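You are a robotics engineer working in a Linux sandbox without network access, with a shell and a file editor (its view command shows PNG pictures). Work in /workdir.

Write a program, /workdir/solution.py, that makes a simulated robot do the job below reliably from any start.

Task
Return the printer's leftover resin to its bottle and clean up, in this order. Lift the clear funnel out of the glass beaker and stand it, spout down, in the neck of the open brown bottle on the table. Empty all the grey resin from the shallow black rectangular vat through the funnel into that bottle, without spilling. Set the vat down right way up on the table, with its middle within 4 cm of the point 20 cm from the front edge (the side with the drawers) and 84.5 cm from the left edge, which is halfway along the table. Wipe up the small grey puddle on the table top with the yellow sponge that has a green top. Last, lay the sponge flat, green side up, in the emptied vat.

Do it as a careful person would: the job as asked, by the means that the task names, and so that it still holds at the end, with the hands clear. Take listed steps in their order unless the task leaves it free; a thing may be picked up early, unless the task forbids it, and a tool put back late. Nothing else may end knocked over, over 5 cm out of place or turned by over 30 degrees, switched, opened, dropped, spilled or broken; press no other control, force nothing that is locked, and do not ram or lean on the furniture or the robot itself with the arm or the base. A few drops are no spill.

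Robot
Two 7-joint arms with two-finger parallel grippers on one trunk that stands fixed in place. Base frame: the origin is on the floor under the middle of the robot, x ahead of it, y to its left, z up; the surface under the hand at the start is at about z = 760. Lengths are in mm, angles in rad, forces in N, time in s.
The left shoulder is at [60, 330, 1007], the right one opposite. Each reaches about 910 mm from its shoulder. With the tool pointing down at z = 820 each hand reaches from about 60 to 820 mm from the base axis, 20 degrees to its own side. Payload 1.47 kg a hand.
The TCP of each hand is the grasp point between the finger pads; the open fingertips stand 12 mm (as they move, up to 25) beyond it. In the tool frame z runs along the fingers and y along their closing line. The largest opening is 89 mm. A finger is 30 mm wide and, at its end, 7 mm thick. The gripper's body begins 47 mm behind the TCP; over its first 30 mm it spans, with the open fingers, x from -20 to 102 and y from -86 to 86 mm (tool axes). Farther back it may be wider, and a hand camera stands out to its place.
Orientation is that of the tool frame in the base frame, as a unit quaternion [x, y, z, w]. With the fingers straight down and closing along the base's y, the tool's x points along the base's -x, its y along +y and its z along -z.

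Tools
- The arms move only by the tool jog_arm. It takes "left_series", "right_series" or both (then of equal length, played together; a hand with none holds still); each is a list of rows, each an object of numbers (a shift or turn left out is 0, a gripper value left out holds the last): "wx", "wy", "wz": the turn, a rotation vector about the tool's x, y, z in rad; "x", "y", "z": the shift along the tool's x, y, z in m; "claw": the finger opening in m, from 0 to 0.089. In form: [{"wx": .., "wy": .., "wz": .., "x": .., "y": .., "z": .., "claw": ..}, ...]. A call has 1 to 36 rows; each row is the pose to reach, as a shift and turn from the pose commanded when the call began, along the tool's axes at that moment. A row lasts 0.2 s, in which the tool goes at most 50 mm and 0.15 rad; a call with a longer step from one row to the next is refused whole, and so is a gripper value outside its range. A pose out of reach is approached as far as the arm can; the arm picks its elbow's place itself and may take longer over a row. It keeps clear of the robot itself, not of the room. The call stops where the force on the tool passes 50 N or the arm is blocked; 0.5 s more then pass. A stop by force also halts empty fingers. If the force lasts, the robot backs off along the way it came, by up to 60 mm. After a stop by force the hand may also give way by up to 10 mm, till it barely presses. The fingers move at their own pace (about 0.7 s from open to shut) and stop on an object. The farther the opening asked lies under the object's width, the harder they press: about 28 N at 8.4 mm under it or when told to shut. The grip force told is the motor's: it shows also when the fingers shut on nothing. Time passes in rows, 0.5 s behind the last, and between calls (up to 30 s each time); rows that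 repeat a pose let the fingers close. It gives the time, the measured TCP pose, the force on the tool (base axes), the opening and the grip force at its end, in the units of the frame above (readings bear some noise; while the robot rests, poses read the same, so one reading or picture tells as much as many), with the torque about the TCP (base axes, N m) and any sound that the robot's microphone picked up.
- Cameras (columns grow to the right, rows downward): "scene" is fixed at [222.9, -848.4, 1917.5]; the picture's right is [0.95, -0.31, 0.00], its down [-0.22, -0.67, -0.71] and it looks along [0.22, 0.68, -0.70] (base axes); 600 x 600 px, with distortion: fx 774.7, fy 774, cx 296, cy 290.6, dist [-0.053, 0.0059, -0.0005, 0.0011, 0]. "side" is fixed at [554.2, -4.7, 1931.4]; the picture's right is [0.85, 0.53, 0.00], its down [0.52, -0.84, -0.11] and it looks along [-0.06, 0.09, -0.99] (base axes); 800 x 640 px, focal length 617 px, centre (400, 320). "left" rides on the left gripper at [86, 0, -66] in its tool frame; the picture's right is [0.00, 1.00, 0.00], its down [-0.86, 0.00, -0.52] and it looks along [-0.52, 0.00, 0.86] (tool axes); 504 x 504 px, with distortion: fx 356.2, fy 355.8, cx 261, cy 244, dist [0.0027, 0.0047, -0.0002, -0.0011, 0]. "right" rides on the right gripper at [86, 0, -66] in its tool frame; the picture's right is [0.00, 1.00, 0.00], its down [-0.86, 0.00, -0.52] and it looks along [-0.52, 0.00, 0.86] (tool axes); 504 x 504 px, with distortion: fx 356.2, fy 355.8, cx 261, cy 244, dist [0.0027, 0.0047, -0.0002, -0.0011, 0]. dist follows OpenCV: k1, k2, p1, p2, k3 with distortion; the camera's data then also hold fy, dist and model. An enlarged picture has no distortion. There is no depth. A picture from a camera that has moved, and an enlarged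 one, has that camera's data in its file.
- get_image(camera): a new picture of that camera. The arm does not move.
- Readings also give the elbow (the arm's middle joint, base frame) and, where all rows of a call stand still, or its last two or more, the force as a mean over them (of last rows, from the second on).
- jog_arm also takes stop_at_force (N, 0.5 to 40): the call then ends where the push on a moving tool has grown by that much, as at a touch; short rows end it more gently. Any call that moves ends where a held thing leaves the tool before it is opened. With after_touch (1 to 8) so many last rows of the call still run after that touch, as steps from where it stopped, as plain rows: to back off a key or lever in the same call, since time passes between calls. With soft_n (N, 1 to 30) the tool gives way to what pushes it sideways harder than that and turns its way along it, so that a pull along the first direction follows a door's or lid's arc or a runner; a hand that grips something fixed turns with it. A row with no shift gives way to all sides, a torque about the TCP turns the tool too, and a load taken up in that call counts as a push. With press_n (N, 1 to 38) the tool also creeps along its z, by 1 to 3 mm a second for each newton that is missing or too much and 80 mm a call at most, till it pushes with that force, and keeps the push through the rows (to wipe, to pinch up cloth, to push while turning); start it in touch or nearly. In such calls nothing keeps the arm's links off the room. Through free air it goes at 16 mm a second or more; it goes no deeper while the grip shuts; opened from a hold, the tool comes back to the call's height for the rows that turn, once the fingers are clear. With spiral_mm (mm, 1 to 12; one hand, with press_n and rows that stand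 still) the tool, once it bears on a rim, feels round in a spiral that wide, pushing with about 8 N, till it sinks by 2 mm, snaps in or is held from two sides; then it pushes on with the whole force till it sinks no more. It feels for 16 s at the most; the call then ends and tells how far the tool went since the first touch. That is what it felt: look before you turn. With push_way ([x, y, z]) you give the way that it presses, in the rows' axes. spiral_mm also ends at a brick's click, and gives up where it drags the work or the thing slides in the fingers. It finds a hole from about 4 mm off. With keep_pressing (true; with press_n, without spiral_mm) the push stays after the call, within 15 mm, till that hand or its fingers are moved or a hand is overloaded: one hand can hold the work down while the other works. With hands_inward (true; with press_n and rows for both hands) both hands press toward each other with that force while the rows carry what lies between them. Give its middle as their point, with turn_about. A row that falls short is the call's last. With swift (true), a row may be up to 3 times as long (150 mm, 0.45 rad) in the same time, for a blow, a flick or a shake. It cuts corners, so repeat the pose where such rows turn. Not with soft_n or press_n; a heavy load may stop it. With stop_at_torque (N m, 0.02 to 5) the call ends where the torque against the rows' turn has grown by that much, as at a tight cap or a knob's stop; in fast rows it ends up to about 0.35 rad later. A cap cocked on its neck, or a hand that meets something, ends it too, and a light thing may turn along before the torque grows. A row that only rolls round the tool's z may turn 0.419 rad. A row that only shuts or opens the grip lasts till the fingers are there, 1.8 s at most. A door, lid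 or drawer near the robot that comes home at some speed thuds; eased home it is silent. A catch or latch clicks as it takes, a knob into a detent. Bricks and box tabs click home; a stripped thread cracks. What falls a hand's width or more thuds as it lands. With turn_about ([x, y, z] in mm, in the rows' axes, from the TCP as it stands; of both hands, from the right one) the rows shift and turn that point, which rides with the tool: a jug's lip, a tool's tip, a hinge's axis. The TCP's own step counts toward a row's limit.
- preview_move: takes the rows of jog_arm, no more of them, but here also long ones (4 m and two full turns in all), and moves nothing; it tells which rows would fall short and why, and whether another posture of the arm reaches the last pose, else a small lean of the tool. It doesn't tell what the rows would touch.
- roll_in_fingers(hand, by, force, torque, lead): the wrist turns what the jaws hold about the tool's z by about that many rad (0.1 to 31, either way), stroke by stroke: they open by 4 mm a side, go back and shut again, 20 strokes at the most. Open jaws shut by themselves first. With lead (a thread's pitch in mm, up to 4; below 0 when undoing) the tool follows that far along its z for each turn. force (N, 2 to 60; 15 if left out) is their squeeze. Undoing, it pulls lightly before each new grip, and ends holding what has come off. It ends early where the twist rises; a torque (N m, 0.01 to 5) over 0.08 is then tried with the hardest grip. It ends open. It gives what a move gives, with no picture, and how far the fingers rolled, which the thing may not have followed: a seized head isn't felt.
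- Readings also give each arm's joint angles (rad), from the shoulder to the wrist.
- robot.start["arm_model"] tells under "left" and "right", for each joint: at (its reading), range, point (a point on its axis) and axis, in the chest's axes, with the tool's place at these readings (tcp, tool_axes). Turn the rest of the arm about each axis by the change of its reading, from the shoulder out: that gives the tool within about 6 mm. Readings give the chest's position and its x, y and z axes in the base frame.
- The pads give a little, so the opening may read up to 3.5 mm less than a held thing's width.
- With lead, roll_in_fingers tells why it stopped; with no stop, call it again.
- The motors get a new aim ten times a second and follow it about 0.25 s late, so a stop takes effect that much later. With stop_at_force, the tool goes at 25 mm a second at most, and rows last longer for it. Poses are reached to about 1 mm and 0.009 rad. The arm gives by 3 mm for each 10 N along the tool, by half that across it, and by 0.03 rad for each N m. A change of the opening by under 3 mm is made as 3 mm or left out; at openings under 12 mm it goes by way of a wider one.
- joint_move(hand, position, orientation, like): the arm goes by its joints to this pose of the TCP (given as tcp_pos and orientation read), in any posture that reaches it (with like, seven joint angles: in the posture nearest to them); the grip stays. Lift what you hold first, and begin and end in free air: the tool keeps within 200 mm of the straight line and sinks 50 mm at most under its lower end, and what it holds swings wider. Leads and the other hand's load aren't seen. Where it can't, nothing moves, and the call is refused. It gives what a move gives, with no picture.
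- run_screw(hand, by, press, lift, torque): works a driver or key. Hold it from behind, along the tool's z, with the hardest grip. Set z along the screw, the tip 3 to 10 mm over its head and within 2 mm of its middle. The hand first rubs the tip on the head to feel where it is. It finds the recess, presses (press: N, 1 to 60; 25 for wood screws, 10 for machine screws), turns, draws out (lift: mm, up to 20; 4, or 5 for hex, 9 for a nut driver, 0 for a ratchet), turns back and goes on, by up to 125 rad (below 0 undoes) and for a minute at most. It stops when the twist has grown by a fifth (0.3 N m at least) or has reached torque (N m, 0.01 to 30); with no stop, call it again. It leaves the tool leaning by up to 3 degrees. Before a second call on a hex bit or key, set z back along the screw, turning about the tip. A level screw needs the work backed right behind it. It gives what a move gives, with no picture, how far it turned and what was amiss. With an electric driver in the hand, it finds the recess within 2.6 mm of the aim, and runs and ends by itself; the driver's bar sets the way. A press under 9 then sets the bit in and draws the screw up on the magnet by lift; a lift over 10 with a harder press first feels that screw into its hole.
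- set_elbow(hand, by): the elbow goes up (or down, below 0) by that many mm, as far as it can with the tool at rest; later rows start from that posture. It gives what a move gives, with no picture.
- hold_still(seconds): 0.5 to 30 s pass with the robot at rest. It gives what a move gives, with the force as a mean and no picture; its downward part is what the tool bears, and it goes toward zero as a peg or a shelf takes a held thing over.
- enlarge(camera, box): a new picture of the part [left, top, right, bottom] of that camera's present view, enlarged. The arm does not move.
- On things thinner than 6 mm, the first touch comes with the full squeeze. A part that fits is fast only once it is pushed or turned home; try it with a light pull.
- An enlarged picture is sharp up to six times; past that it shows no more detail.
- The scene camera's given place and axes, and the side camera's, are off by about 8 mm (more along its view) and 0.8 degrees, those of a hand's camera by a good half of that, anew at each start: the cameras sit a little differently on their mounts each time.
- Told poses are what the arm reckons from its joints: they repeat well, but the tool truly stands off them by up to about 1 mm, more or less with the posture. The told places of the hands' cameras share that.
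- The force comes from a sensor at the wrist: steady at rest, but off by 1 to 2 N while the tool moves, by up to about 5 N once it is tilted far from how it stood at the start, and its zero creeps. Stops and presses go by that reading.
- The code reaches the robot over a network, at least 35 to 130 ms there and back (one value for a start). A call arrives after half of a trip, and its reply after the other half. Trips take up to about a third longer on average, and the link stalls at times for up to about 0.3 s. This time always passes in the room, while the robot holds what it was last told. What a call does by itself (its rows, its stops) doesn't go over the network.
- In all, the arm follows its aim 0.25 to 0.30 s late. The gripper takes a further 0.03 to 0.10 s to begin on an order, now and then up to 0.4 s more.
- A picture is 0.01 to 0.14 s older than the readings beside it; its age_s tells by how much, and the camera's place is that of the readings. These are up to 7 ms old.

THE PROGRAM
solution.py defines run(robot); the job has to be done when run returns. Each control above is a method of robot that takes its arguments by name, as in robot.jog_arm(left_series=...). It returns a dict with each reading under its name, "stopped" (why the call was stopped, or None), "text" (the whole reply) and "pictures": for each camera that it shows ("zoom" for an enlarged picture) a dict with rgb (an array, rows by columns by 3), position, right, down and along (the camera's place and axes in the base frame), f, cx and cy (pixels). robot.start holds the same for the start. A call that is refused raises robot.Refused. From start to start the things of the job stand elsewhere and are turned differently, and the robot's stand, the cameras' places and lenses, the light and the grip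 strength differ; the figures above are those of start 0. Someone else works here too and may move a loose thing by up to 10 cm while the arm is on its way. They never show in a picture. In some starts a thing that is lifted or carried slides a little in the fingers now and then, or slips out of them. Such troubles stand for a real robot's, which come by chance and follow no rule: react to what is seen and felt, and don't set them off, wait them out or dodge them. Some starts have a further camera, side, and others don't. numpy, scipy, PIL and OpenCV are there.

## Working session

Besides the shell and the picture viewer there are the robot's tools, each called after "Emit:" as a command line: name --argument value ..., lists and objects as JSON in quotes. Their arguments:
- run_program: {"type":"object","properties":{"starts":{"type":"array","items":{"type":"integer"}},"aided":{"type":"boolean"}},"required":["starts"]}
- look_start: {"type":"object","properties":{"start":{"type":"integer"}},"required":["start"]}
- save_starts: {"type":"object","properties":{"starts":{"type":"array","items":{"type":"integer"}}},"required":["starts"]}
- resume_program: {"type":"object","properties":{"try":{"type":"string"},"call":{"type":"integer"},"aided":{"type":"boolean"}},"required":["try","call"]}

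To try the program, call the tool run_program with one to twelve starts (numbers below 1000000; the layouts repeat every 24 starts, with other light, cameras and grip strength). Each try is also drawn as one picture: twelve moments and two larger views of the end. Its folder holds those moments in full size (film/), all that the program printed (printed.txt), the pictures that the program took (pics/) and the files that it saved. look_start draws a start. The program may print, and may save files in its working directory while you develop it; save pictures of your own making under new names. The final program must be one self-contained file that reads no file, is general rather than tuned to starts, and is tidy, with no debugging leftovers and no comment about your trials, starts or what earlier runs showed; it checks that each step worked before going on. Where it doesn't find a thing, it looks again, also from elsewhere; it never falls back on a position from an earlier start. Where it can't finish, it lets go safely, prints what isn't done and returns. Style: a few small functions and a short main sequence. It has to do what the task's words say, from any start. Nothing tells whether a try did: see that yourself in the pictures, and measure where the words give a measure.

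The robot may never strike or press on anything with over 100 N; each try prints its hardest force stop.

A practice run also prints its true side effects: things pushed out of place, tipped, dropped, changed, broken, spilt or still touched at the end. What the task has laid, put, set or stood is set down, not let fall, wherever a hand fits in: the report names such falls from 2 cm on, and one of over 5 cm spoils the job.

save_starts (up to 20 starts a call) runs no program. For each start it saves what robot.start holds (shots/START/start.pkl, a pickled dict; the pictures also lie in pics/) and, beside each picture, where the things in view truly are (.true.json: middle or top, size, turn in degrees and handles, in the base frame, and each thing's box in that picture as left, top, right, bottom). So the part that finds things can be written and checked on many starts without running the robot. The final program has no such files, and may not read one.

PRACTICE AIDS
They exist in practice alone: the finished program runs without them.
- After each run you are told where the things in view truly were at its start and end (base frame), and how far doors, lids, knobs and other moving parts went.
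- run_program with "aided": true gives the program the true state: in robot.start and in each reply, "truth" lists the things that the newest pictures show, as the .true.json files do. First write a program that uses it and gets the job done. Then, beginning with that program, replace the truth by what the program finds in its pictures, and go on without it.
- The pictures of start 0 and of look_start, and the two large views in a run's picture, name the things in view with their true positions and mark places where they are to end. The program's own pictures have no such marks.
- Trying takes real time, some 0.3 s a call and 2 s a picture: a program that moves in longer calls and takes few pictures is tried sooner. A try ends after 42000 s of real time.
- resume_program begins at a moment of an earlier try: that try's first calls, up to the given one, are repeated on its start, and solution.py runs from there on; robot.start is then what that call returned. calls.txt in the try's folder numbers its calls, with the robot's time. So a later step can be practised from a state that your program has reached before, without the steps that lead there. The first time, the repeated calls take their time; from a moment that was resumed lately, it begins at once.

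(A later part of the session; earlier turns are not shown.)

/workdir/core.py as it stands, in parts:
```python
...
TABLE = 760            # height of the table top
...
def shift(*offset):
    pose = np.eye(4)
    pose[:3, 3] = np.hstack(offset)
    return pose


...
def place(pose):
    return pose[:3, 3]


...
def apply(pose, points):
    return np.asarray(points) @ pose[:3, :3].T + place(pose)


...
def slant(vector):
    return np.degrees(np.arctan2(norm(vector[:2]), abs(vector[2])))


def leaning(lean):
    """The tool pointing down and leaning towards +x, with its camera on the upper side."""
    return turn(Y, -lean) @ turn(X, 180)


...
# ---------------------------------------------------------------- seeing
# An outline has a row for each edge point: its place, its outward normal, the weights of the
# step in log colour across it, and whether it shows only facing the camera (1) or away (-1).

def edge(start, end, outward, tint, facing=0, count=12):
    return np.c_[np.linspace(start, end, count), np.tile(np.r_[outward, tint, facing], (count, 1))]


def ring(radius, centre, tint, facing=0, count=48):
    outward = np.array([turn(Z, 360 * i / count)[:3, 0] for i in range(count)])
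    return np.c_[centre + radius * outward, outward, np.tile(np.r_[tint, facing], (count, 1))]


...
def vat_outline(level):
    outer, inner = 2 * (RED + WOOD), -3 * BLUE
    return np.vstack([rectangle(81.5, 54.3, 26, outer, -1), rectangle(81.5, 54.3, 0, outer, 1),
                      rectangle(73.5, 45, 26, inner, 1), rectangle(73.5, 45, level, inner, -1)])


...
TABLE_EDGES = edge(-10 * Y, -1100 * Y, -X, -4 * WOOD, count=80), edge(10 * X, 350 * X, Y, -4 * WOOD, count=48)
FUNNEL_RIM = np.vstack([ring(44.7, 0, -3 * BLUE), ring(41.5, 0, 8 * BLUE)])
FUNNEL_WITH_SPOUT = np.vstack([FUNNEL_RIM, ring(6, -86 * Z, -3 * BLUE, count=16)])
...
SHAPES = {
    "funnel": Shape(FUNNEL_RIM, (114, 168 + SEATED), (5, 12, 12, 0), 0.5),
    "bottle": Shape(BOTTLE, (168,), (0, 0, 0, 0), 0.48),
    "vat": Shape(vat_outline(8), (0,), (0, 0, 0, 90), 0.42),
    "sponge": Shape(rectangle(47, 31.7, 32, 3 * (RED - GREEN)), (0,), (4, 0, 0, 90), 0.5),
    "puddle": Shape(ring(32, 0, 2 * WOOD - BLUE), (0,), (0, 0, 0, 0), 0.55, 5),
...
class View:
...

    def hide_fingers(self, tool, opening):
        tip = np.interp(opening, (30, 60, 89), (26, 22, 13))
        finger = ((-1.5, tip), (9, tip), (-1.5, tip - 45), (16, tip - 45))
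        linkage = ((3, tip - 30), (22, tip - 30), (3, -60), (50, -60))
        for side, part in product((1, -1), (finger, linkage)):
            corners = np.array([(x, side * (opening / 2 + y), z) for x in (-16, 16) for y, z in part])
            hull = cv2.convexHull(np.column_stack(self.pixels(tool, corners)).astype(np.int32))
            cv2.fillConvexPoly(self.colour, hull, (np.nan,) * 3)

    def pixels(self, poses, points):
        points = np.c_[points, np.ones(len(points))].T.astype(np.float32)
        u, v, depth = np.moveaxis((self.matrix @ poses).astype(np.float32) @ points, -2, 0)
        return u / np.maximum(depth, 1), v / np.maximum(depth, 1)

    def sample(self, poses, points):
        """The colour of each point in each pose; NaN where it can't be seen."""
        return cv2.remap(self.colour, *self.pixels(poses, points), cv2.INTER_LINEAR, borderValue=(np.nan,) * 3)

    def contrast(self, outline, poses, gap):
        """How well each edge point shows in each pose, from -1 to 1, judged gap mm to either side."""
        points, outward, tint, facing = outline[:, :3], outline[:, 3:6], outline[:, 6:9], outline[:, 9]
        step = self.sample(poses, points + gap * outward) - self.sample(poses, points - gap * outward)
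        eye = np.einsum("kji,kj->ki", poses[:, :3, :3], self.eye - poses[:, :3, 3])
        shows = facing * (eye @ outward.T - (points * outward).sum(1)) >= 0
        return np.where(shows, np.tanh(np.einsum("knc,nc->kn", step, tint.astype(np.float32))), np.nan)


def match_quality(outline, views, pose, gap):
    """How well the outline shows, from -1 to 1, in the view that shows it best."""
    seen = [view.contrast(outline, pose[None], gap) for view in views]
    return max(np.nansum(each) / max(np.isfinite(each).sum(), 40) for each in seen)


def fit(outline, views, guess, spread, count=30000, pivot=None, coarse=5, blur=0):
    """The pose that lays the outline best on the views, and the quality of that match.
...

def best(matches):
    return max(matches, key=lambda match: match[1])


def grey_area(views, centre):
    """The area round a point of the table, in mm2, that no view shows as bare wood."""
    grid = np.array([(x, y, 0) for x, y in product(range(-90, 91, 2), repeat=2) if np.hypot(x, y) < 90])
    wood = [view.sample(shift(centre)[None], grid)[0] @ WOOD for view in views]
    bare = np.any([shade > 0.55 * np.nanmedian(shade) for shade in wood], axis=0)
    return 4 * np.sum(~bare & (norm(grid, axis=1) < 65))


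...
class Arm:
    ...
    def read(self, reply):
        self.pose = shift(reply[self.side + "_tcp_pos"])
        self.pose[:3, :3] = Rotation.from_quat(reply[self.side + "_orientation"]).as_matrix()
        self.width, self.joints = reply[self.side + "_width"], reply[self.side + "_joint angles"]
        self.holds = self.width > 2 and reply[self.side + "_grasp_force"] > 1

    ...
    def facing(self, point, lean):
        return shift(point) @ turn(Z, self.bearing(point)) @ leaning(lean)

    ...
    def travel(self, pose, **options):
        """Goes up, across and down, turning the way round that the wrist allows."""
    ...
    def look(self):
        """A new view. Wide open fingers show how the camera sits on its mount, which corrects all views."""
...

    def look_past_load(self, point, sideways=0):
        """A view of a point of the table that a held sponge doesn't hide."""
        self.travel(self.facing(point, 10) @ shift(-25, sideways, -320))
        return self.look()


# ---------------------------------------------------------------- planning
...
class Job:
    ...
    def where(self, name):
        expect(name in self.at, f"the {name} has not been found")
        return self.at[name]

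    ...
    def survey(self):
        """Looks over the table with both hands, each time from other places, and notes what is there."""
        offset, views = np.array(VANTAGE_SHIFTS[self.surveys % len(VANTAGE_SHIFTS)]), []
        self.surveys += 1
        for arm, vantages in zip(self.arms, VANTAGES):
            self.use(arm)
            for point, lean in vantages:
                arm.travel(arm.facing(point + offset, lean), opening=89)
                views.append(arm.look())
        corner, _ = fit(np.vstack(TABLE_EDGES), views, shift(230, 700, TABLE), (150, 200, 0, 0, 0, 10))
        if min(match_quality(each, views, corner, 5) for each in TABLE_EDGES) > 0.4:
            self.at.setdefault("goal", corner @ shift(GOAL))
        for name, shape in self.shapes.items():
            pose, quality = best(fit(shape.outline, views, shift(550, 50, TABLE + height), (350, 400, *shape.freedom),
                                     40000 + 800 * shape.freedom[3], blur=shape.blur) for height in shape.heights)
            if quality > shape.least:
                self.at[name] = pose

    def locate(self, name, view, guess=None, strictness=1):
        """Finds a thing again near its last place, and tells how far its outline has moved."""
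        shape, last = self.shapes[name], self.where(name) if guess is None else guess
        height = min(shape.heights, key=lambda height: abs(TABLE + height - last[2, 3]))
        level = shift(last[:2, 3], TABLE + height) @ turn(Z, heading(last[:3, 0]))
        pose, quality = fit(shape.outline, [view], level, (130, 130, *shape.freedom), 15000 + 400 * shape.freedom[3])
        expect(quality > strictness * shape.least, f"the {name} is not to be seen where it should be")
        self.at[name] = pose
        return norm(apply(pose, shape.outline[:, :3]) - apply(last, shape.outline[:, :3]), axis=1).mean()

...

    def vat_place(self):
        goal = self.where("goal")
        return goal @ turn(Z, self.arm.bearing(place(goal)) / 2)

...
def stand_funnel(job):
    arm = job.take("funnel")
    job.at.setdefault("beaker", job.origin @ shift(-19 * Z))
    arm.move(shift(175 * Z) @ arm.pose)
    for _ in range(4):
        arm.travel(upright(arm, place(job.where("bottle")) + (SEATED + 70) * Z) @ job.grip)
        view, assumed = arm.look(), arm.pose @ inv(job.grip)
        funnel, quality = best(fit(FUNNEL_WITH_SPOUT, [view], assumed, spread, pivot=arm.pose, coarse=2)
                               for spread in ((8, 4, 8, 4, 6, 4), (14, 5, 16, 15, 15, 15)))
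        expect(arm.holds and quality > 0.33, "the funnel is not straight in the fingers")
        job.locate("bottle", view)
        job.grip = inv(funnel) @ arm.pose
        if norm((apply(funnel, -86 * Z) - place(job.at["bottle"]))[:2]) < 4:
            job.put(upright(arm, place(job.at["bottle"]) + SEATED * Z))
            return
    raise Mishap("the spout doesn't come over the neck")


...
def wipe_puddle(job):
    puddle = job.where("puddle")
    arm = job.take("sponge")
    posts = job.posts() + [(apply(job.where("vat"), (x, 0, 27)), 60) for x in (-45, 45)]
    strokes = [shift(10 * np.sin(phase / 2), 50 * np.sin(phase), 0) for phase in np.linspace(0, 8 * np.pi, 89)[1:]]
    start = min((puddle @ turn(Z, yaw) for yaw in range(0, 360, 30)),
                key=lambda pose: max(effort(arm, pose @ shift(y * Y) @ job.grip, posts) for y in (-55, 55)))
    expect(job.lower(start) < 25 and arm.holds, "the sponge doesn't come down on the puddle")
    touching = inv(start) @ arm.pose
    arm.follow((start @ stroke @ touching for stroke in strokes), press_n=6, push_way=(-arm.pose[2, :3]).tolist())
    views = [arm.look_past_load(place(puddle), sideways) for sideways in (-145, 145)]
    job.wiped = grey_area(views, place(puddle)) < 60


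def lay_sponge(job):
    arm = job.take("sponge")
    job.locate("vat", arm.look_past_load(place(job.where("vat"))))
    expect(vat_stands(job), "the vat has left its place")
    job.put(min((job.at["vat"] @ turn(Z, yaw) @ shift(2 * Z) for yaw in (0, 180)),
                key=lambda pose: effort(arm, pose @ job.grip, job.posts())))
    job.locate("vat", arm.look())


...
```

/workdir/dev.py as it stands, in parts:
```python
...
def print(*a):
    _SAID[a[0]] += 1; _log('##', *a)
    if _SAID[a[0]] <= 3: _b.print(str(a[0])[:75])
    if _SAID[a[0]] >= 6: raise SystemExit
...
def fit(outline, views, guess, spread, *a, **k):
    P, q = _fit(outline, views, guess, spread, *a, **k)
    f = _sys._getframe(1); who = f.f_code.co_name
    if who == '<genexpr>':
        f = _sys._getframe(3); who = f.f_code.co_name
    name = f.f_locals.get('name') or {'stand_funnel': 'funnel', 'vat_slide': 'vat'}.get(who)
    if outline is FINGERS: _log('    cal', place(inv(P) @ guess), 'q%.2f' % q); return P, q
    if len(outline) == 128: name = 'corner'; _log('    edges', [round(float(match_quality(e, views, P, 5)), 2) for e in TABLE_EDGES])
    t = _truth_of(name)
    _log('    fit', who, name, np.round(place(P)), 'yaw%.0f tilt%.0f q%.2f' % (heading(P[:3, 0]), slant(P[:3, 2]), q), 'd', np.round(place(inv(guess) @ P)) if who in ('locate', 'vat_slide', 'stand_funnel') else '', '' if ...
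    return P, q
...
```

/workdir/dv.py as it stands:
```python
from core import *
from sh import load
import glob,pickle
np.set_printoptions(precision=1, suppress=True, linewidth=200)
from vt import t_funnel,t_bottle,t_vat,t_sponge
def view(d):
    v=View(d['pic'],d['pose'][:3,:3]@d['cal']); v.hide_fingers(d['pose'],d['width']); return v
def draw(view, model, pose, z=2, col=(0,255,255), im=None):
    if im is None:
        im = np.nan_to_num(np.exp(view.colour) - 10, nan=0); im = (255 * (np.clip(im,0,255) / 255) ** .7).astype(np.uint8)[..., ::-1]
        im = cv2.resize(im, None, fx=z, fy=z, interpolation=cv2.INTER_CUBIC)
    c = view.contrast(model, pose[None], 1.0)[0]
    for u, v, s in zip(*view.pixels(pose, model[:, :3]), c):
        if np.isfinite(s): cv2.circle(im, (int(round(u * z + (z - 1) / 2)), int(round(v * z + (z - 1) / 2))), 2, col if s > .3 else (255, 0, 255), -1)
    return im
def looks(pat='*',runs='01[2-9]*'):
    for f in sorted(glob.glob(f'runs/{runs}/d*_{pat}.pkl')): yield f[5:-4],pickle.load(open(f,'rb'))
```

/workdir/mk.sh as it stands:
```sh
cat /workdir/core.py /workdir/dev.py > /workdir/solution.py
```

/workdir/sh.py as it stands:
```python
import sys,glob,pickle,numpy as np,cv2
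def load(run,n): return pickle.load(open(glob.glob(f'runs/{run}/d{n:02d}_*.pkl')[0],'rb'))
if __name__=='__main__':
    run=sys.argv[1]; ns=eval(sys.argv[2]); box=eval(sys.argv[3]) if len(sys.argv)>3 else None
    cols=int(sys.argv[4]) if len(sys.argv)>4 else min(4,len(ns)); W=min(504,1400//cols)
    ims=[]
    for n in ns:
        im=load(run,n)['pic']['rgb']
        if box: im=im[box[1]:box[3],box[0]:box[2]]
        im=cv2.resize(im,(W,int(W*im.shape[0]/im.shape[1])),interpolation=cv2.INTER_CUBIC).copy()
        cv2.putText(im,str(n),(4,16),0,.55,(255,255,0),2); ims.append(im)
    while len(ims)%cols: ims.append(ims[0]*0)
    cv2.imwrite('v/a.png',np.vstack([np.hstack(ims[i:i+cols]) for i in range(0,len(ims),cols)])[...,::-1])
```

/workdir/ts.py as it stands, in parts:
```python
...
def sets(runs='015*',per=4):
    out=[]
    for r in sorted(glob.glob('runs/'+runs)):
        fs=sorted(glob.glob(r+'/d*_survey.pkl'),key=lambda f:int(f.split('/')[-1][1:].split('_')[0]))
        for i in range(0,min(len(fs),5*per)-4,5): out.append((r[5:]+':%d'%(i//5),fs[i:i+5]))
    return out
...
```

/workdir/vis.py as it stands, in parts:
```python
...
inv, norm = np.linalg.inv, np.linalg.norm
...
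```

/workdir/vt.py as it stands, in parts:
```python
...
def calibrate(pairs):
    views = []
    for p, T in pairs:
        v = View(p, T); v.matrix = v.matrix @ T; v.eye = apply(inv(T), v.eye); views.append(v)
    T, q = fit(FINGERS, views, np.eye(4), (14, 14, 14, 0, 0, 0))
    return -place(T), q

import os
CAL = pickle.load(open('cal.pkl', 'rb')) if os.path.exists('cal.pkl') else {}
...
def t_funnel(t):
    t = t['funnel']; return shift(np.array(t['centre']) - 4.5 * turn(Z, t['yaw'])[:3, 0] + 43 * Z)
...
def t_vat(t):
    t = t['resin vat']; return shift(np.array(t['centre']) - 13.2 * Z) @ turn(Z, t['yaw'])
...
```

```bash
cd /workdir && cp core.py core_016.py && python - <<'E'
s=open('core.py').read()
def rep(a,b):
    global s
    assert s.count(a)==1,a
    s=s.replace(a,b)
rep('''# An outline has a row for each edge point: its place, its outward normal, the weights of the
# step in log colour across it, and whether it shows only facing the camera (1) or away (-1).
''','''# An outline has a row for each edge point: its place, its outward normal, the weights of the
# step in log colour across it, whether it shows only facing the camera (1) or away (-1), and
# how far to either side that step holds.
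''')
rep("np.r_[outward, tint, facing], (count, 1)","np.r_[outward, tint, facing, np.inf], (count, 1)")
rep("def ring(radius, centre, tint, facing=0, count=48):","def ring(radius, centre, tint, facing=0, count=48, width=np.inf):")
rep("np.tile(np.r_[tint, facing], (count, 1))","np.tile(np.r_[tint, facing, width], (count, 1))")
rep("ring(41.5, 0, 8 * BLUE)","ring(41.5, 0, 8 * BLUE, width=1.6)")
rep('''        step = self.sample(poses, points + gap * outward) - self.sample(poses, points - gap * outward)
''','''        aside = np.minimum(gap, outline[:, 10:]) * outward
        step = self.sample(poses, points + aside) - self.sample(poses, points - aside)
''')
rep('''    def hide_fingers(self, tool, opening):
''','''    def hide(self, pose, corners):
        hull = cv2.convexHull(np.column_stack(self.pixels(pose, np.array(corners))).astype(np.int32))
        cv2.fillConvexPoly(self.colour, hull, (np.nan,) * 3)

    def hide_fingers(self, tool, opening):
''')
rep('''            corners = np.array([(x, side * (opening / 2 + y), z) for x in (-16, 16) for y, z in part])
            hull = cv2.convexHull(np.column_stack(self.pixels(tool, corners)).astype(np.int32))
            cv2.fillConvexPoly(self.colour, hull, (np.nan,) * 3)
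''','''            self.hide(tool, [(x, side * (opening / 2 + y), z) for x in (-16, 16) for y, z in part])
''')
open('core.py','w').write(s)
E
cat > reg.py <<'E'
# regression of the funnel search over all logged views
import sys,importlib,re,collections
from dv import *
sh=SHAPES['funnel']
random=np.random.default_rng(1)
mode=sys.argv[1]
if mode=='loc':
  for pat in ('check_vat_grip','put','approach'):
    out=[]
    for tag,d in looks(pat,'01[3-9]*'):
        if 'funnel' not in d['truth']: continue
        t=t_funnel(d['truth']); v=view(d); u,w=v.pixels(t,np.zeros((1,3)))
        dist=norm(v.eye-place(t))
        if dist>(340 if pat=='approach' else 230) or not(0<u[0]<504 and 0<w[0]<400): continue
        if pat=='approach' and t[2,3]>900: continue
        if pat=='put' and d['width']>60: continue
        h=min(sh.heights,key=lambda h:abs(TABLE+h-t[2,3]))
        g=shift(t[:2,3]+random.uniform(-70,70,2),TABLE+h)
        P,q=fit(sh.outline,[v],g,(130,130,*sh.freedom),15000)
        e=norm(place(P)-place(t)); out.append((e,q))
        if e>5 or q<.6: print(tag,'e%.0f q%.2f'%(e,q),u.round(),w.round(),flush=True)
    out=np.array(out); print(pat,len(out),'err',np.percentile(out[:,0],(50,90,100)),'q',np.percentile(out[:,1]*100,(0,10,50)))
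else:
    groups=collections.defaultdict(list)
    for f in sorted(glob.glob('runs/01[5-9]*/d*_survey.pkl')):
        groups[f.split('/')[1]].append((int(re.search(r'/d(\d+)_',f)[1]),f))
    for run,fs in groups.items():
        fs=sorted(fs); sets=[[f for _,f in fs[i:i+5]] for i in range(len(fs)-4) if fs[i+4][0]==fs[i][0]+4 and (i==0 or fs[i-1][0]!=fs[i][0]-1)]
        for s in sets[:5]:
            ds=[pickle.load(open(f,'rb')) for f in s]; T={}
            for d in ds: T.update(d['truth'])
            if 'funnel' not in T: continue
            t=t_funnel(T); vs=[view(d) for d in ds]; o=s[0][5:-11]+' z%.0f'%t[2,3]
            for h in sh.heights:
                P,q=fit(sh.outline,vs,shift(550,50,TABLE+h),(350,400,*sh.freedom),40000)
                o+=' | e%3.0f q%.2f'%(norm(place(P)-place(t)),q)
            print(o,flush=True)
E
(python reg.py loc > r1.txt 2>&1 &) ; python reg.py sur; sleep 20; cat r1.txt
```

```text
015_start26/d01 z874 | e  2 q0.93 | e116 q0.49
015_start26/d16 z977 | e548 q0.25 | e  2 q0.84
015_start27/d01 z874 | e  4 q0.82 | e161 q0.39
015_start28/d01 z874 | e  3 q0.81 | e155 q0.46
015_start30/d01 z874 | e  5 q0.88 | e178 q0.35
015_start30/d17 z977 | e244 q0.19 | e  7 q0.82
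015_start30/d39 z977 | e149 q0.42 | e  2 q0.83
015_start34/d01 z874 | e  5 q0.78 | e162 q0.56
015_start37/d01 z874 | e  2 q0.86 | e165 q0.42
015_start38/d01 z874 | e  2 q0.85 | e158 q0.47
015_start41/d01 z874 | e  1 q0.84 | e148 q0.68
015_start41/d44 z976 | e121 q0.32 | e  1 q0.85
015_start41/d65 z976 | e114 q0.36 | e  2 q0.84
015_start41/d86 z976 | e124 q0.33 | e  1 q0.80
015_start41/d107 z976 | e332 q0.13 | e  1 q0.83
015_start47/d01 z874 | e  6 q0.94 | e109 q0.50
015_start47/d50 z976 | e141 q0.26 | e  5 q0.63
015_start47/d76 z976 | e118 q0.39 | e  4 q0.71
015_start47/d102 z976 | e138 q0.29 | e  5 q0.63
015_start8/d01 z874 | e  4 q0.86 | e150 q0.67
016_start1/d01 z874 | e  3 q0.84 | e108 q0.53
016_start13/d01 z874 | e  4 q0.86 | e159 q0.55
016_start27/d01 z874 | e  5 q0.83 | e473 q0.31
016_start41/d01 z874 | e  1 q0.84 | e148 q0.68
016_start41/d34 z976 | e105 q0.18 | e  2 q0.83
016_start41/d43 z976 | e109 q0.37 | e  0 q0.85
016_start41/d52 z976 | e123 q0.33 | e  1 q0.82
016_start41/d61 z976 | e126 q0.13 | e  1 q0.86
016_start47/d01 z874 | e  7 q0.95 | e110 q0.49
016_start47/d18 z976 | e100 q0.29 | e  4 q0.77
016_start6/d01 z874 | e  6 q0.86 | e109 q0.50
016_start1/d16_check_vat_grip e5 q0.89 [123.] [191.]
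check_vat_grip 29 err [2.  3.2 5.1] q [69.  69.3 78.3]
013_start2/d15_put e140 q0.53 [325.] [220.]
put 22 err [  2.4   3.4 139.9] q [53.4 70.9 82.4]
approach 69 err [1.7 3.  4.1] q [65.8 73.6 81.7]
```

```bash
cd /workdir && cat > tf.py <<'E'
from dv import *
sh=SHAPES['funnel']; ims=[]
for run in ('016_start41','015_start8'):
    ds=[load(run,n) for n in range(1,6)]; vs=[view(d) for d in ds]
    for h in sh.heights:
        P,q=fit(sh.outline,vs,shift(550,50,TABLE+h),(350,400,*sh.freedom),40000)
        print(run,place(P),slant(P[:3,2]),[round(float(match_quality(sh.outline,[v],P,2)),2) for v in vs])
    i=np.argmax([match_quality(sh.outline,[v],P,2) for v in vs]); ims.append(draw(vs[i],sh.outline,P,1))
d=load('013_start2',15); v=view(d); t=t_funnel(d['truth']); print(place(t),d['width'],match_quality(sh.outline,[v],t,1))
P,q=fit(sh.outline,[v],shift(t[:2,3]+[30,-40],TABLE+sh.heights[1]),(130,130,*sh.freedom),15000); print(place(P),q)
ims.append(draw(v,sh.outline,P,1))
cv2.imwrite('v/a.png',np.hstack(ims))
E
python tf.py
```

```text
016_start41 [490.2 249.9 874.7] 1.408610666916637 [0.8, 0.84, 0.0, 0.69, 0.51]
016_start41 [447.8 148.  972.2] 11.752640407209796 [-0.0, -0.12, 0.0, 0.0, 0.67]
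015_start8 [492.1 249.4 871.3] 1.252502236120498 [0.86, 0.76, 0.0, 0.07, -0.1]
015_start8 [444.7 145.7 971.5] 12.19768145848968 [-0.07, -0.04, 0.0, 0.05, 0.65]
[657.6 220.5 977. ] 32.0 0.6086332771215546
[656.8 219.3 977.5] 0.8303391716697
```

View /workdir/v/a.png

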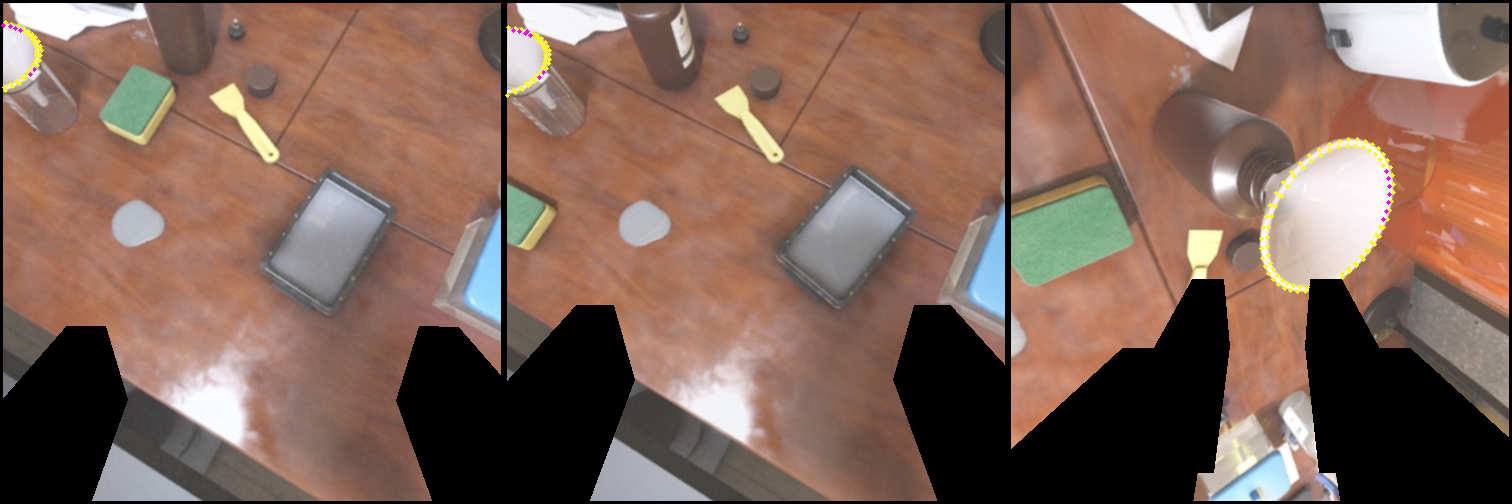

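```bash
cd /workdir && python - <<'E'
s=open('core.py').read()
def rep(a,b):
    global s
    assert s.count(a)==1,a
    s=s.replace(a,b)
rep('''
    def look_past_load(self, point, sideways=0):
        """A view of a point of the table that a held sponge doesn't hide."""
        self.travel(self.facing(point, 10) @ shift(-25, sideways, -320))
        return self.look()
''','')
rep('''def best(matches):
    return max(matches, key=lambda match: match[1])
''','''def best(outline, views, matches):
    """The match on which the views agree most."""
    return max(matches, key=lambda match: sum(max(0, match_quality(outline, [view], match[0], 1.5)) for view in views))
''')
rep('''            pose, quality = best(fit(shape.outline, views, shift(550, 50, TABLE + height), (350, 400, *shape.freedom),
                                     40000 + 800 * shape.freedom[3], blur=shape.blur) for height in shape.heights)
''','''            pose, quality = best(shape.outline, views, (
                fit(shape.outline, views, shift(550, 50, TABLE + height), (350, 400, *shape.freedom),
                    60000 + 600 * shape.freedom[3], blur=shape.blur) for height in shape.heights))
''')
rep('''        funnel, quality = best(fit(FUNNEL_WITH_SPOUT, [view], assumed, spread, pivot=arm.pose, coarse=2)
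                               for spread in ((8, 4, 8, 4, 6, 4), (14, 5, 16, 15, 15, 15)))
''','''        funnel, quality = max((fit(FUNNEL_WITH_SPOUT, [view], assumed, spread, pivot=arm.pose, coarse=2)
                               for spread in ((8, 4, 8, 4, 6, 4), (14, 5, 16, 15, 15, 15))), key=lambda match: match[1])
''')
rep("(130, 130, *shape.freedom), 15000 + 400 * shape.freedom[3])","(130, 130, *shape.freedom), 50000)")
rep('''    def vat_place(self):
''','''    def look_past_sponge(self, point, aside):
        """A view from above a point of the table, without what the held sponge hides."""
        self.arm.travel(self.arm.facing(point, 10) @ shift(*aside, -320))
        view = self.arm.look()
        view.hide(self.arm.pose @ inv(self.grip), list(product((-50, 50), (-35, 35), (-3, 35))))
        return view

    def vat_place(self):
''')
rep('''    views = [arm.look_past_load(place(puddle), sideways) for sideways in (-145, 145)]
    job.wiped = grey_area(views, place(puddle)) < 60
''','''    views = []
    for aside in ((-25, -145), (-25, 145), (-75, 60), (-75, -60)):
        views.append(job.look_past_sponge(place(puddle), aside))
        if grey_area(views, place(puddle)) < 60:
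            job.wiped = True
            return
''')
rep('''arm.look_past_load(place(job.where("vat")))''','''job.look_past_sponge(place(job.where("vat")), (-30, 0))''')
open('core.py','w').write(s)
E
cat > tf.py <<'E'
from dv import *
from vt import t_sponge
import inspect; print(inspect.getsource(t_sponge))
ims=[]
for tag,d in looks('look_past_load','01[5-9]*'):
    T=d['truth']
    if 'resin vat' not in T or 'sponge' not in T: continue
    t=t_vat(T); v=view(d); u,w=v.pixels(t,np.zeros((1,3)))
    if abs(u[0]-261)>30: continue
    c=apply(inv(d['pose']),np.array(T['sponge']['centre']))
    # nearest planned grip
    G=min((shift(a,0,15+15*np.sin(np.radians(abs(l))))@leaning(l)@shift(-23*Z) for l in (0,20,35,45,-20) for a in (0,-20,20)),key=lambda G:norm(apply(inv(G),16*Z)-c))
    v.hide(d['pose']@inv(G),list(product((-50,50),(-35,35),(-3,35))))
    ol=vat_outline(1); P,q=fit(ol,[v],t@shift(30,-20,0),(130,130,0,0,0,90),50000)
    print(tag,c,(place(P)-place(t)),'q%.2f'%q,flush=True)
    if len(ims)<8 and (tag[-17:-15] in('51',) or not tag.startswith('016_start41')): ims.append(cv2.resize(draw(v,ol,P,1),(350,350)))
cv2.imwrite('v/a.png',np.vstack([np.hstack(ims[:4]),np.hstack(ims[4:8])]))
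E
python tf.py; grep -n "best(" core.py dev.py
```

```text
def t_sponge(t):
    c = np.array(t['sponge']['corners']); e = max((c[1] - c[0], c[2] - c[1]), key=lambda v: norm(v[:2]))
    return shift(np.array(t['sponge']['centre']) - 16 * Z) @ turn(Z, heading(e))

015_start26/d48_look_past_load [ 5.7  1.2 51.6] [2.3 0.6 0. ] q0.70
015_start27/d33_look_past_load [ 9.6 -0.3 50.3] [-4.8 14.2  0. ] q0.50
015_start27/d35_look_past_load [11.5 -0.4 49.2] [-5.1 14.1  0. ] q0.49
015_start27/d37_look_past_load [12.4 -0.4 49.3] [-5.1 13.8  0. ] q0.47
015_start27/d39_look_past_load [13.3 -0.6 49.9] [-4.9 14.2  0. ] q0.52
015_start27/d41_look_past_load [13.7 -0.8 49.8] [-4.9 13.8  0. ] q0.47
015_start27/d43_look_past_load [14.6 -0.5 50.4] [-5.  13.1  0. ] q0.54
015_start27/d45_look_past_load [13.5 -1.5 49. ] [-3.8 12.8  0. ] q0.47
015_start27/d47_look_past_load [13.9 -0.8 49.9] [-3.5 13.2  0. ] q0.48
015_start27/d49_look_past_load [14.4 -1.3 49. ] [-4.1 12.1  0. ] q0.50
015_start27/d51_look_past_load [14.3 -1.3 49.7] [-3.7 14.1  0. ] q0.50
015_start27/d53_look_past_load [14.3 -1.5 49.5] [-3.9 12.6  0. ] q0.47
015_start27/d55_look_past_load [14.9 -0.7 49.6] [-4.3 12.6  0. ] q0.47
015_start27/d57_look_past_load [15.  -0.8 49.5] [-3.3 13.1  0. ] q0.47
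015_start27/d59_look_past_load [15.5 -1.4 49.2] [-3.7 12.8  0. ] q0.47
015_start27/d61_look_past_load [15.2 -1.4 49.6] [-4.2 11.9  0. ] q0.50
015_start27/d63_look_past_load [15.9 -1.  49.7] [-3.8 13.   0. ] q0.47
015_start27/d65_look_past_load [15.7 -0.8 49.8] [-4.3 12.6  0. ] q0.47
015_start27/d67_look_past_load [15.  -1.  49.4] [-4.2 12.6  0. ] q0.49
015_start27/d69_look_past_load [15.9 -1.4 49.6] [-3.7 12.9  0. ] q0.47
015_start28/d33_look_past_load [-7.3  0.4 35.2] [-1.   2.6  0. ] q0.78
015_start30/d123_look_past_load [ 0.3  0.2 30.9] [  87.9 -107.3    0. ] q0.32
015_start30/d124_look_past_load [ 0.  -0.  30.9] [ 0.7 -1.5  0. ] q0.73
015_start34/d35_look_past_load [ 8.1  0.  50.7] [-0.4  1.5  0. ] q0.73
015_start37/d43_look_past_load [-1.9  0.1 32.9] [0.7 1.7 0. ] q0.77
015_start38/d33_look_past_load [-1.7  0.6 34.4] [-0.7 -0.6  0. ] q0.78
015_start8/d34_look_past_load [ 0.8  0.2 27.7] [-1.8  0.5  0. ] q0.75
016_start1/d32_look_past_load [-12.6   0.3  37.9] [12.5  6.6  0. ] q0.66
016_start1/d33_look_past_load [-11.6   0.3  38.6] [4.3 4.1 0. ] q0.73
016_start13/d33_look_past_load [-0.8  0.1 28.9] [-9.1  4.3  0. ] q0.59
016_start13/d34_look_past_load [-0.4  0.2 29.6] [-1.6  0.8  0. ] q0.77
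016_start27/d32_look_past_load [10.5  0.9 50.7] [-4.2 15.5  0. ] q0.45
016_start27/d33_look_past_load [11.   0.7 50.7] [0.2 3.3 0. ] q0.69
016_start41/d32_look_past_load [20.8 -0.  28.9] [-73.7  43.8   0. ] q0.17
016_start41/d33_look_past_load [19.9  0.1 28.6] [-1.   1.3  0. ] q0.66
016_start41/d42_look_past_load [20.2  0.1 29.4] [-0.7  0.9  0. ] q0.69
016_start41/d51_look_past_load [19.7  0.2 28.7] [-0.6  0.9  0. ] q0.66
016_start41/d60_look_past_load [20.1 -0.1 28.1] [-1.1  0.6  0. ] q0.68
016_start41/d69_look_past_load [19.9  0.3 28.6] [-1.3  0.8  0. ] q0.65
016_start41/d78_look_past_load [20.6  0.8 29. ] [-0.8  0.9  0. ] q0.68
016_start47/d44_look_past_load [-21.7  -0.2  22.1] [-7.3 -0.3  0. ] q0.59
016_start47/d45_look_past_load [-21.8  -0.3  22.7] [-1.4 -4.1  0. ] q0.76
016_start6/d32_look_past_load [-2.6 -0.9 34.3] [ 93.  -96.3   0. ] q0.27
016_start6/d33_look_past_load [-1.9 -0.2 34. ] [-2.3  2.1  0. ] q0.73
core.py:215:def best(outline, views, matches):
core.py:445:            pose, quality = best(shape.outline, views, (
```

View /workdir/v/a.png

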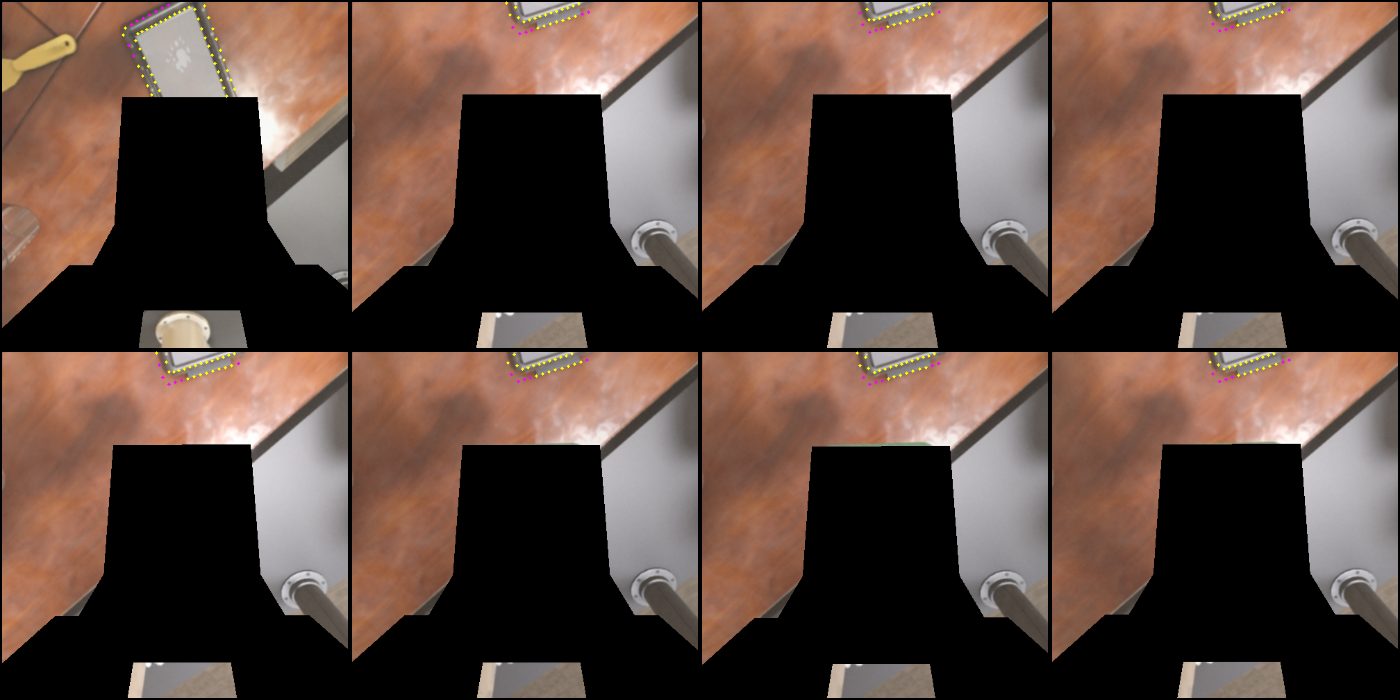

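```bash
cd /workdir && python - <<'E'
s=open('dev.py').read()
s=s.replace("""        f = _sys._getframe(3); who = f.f_code.co_name""","""        f = f.f_back
        if f.f_code.co_name == 'best': f = f.f_back
        who = f.f_code.co_name""")
open('dev.py','w').write(s)
E
sh mk.sh && python -c "import solution" && rm -f log.txt
```

```text
(no output)
```

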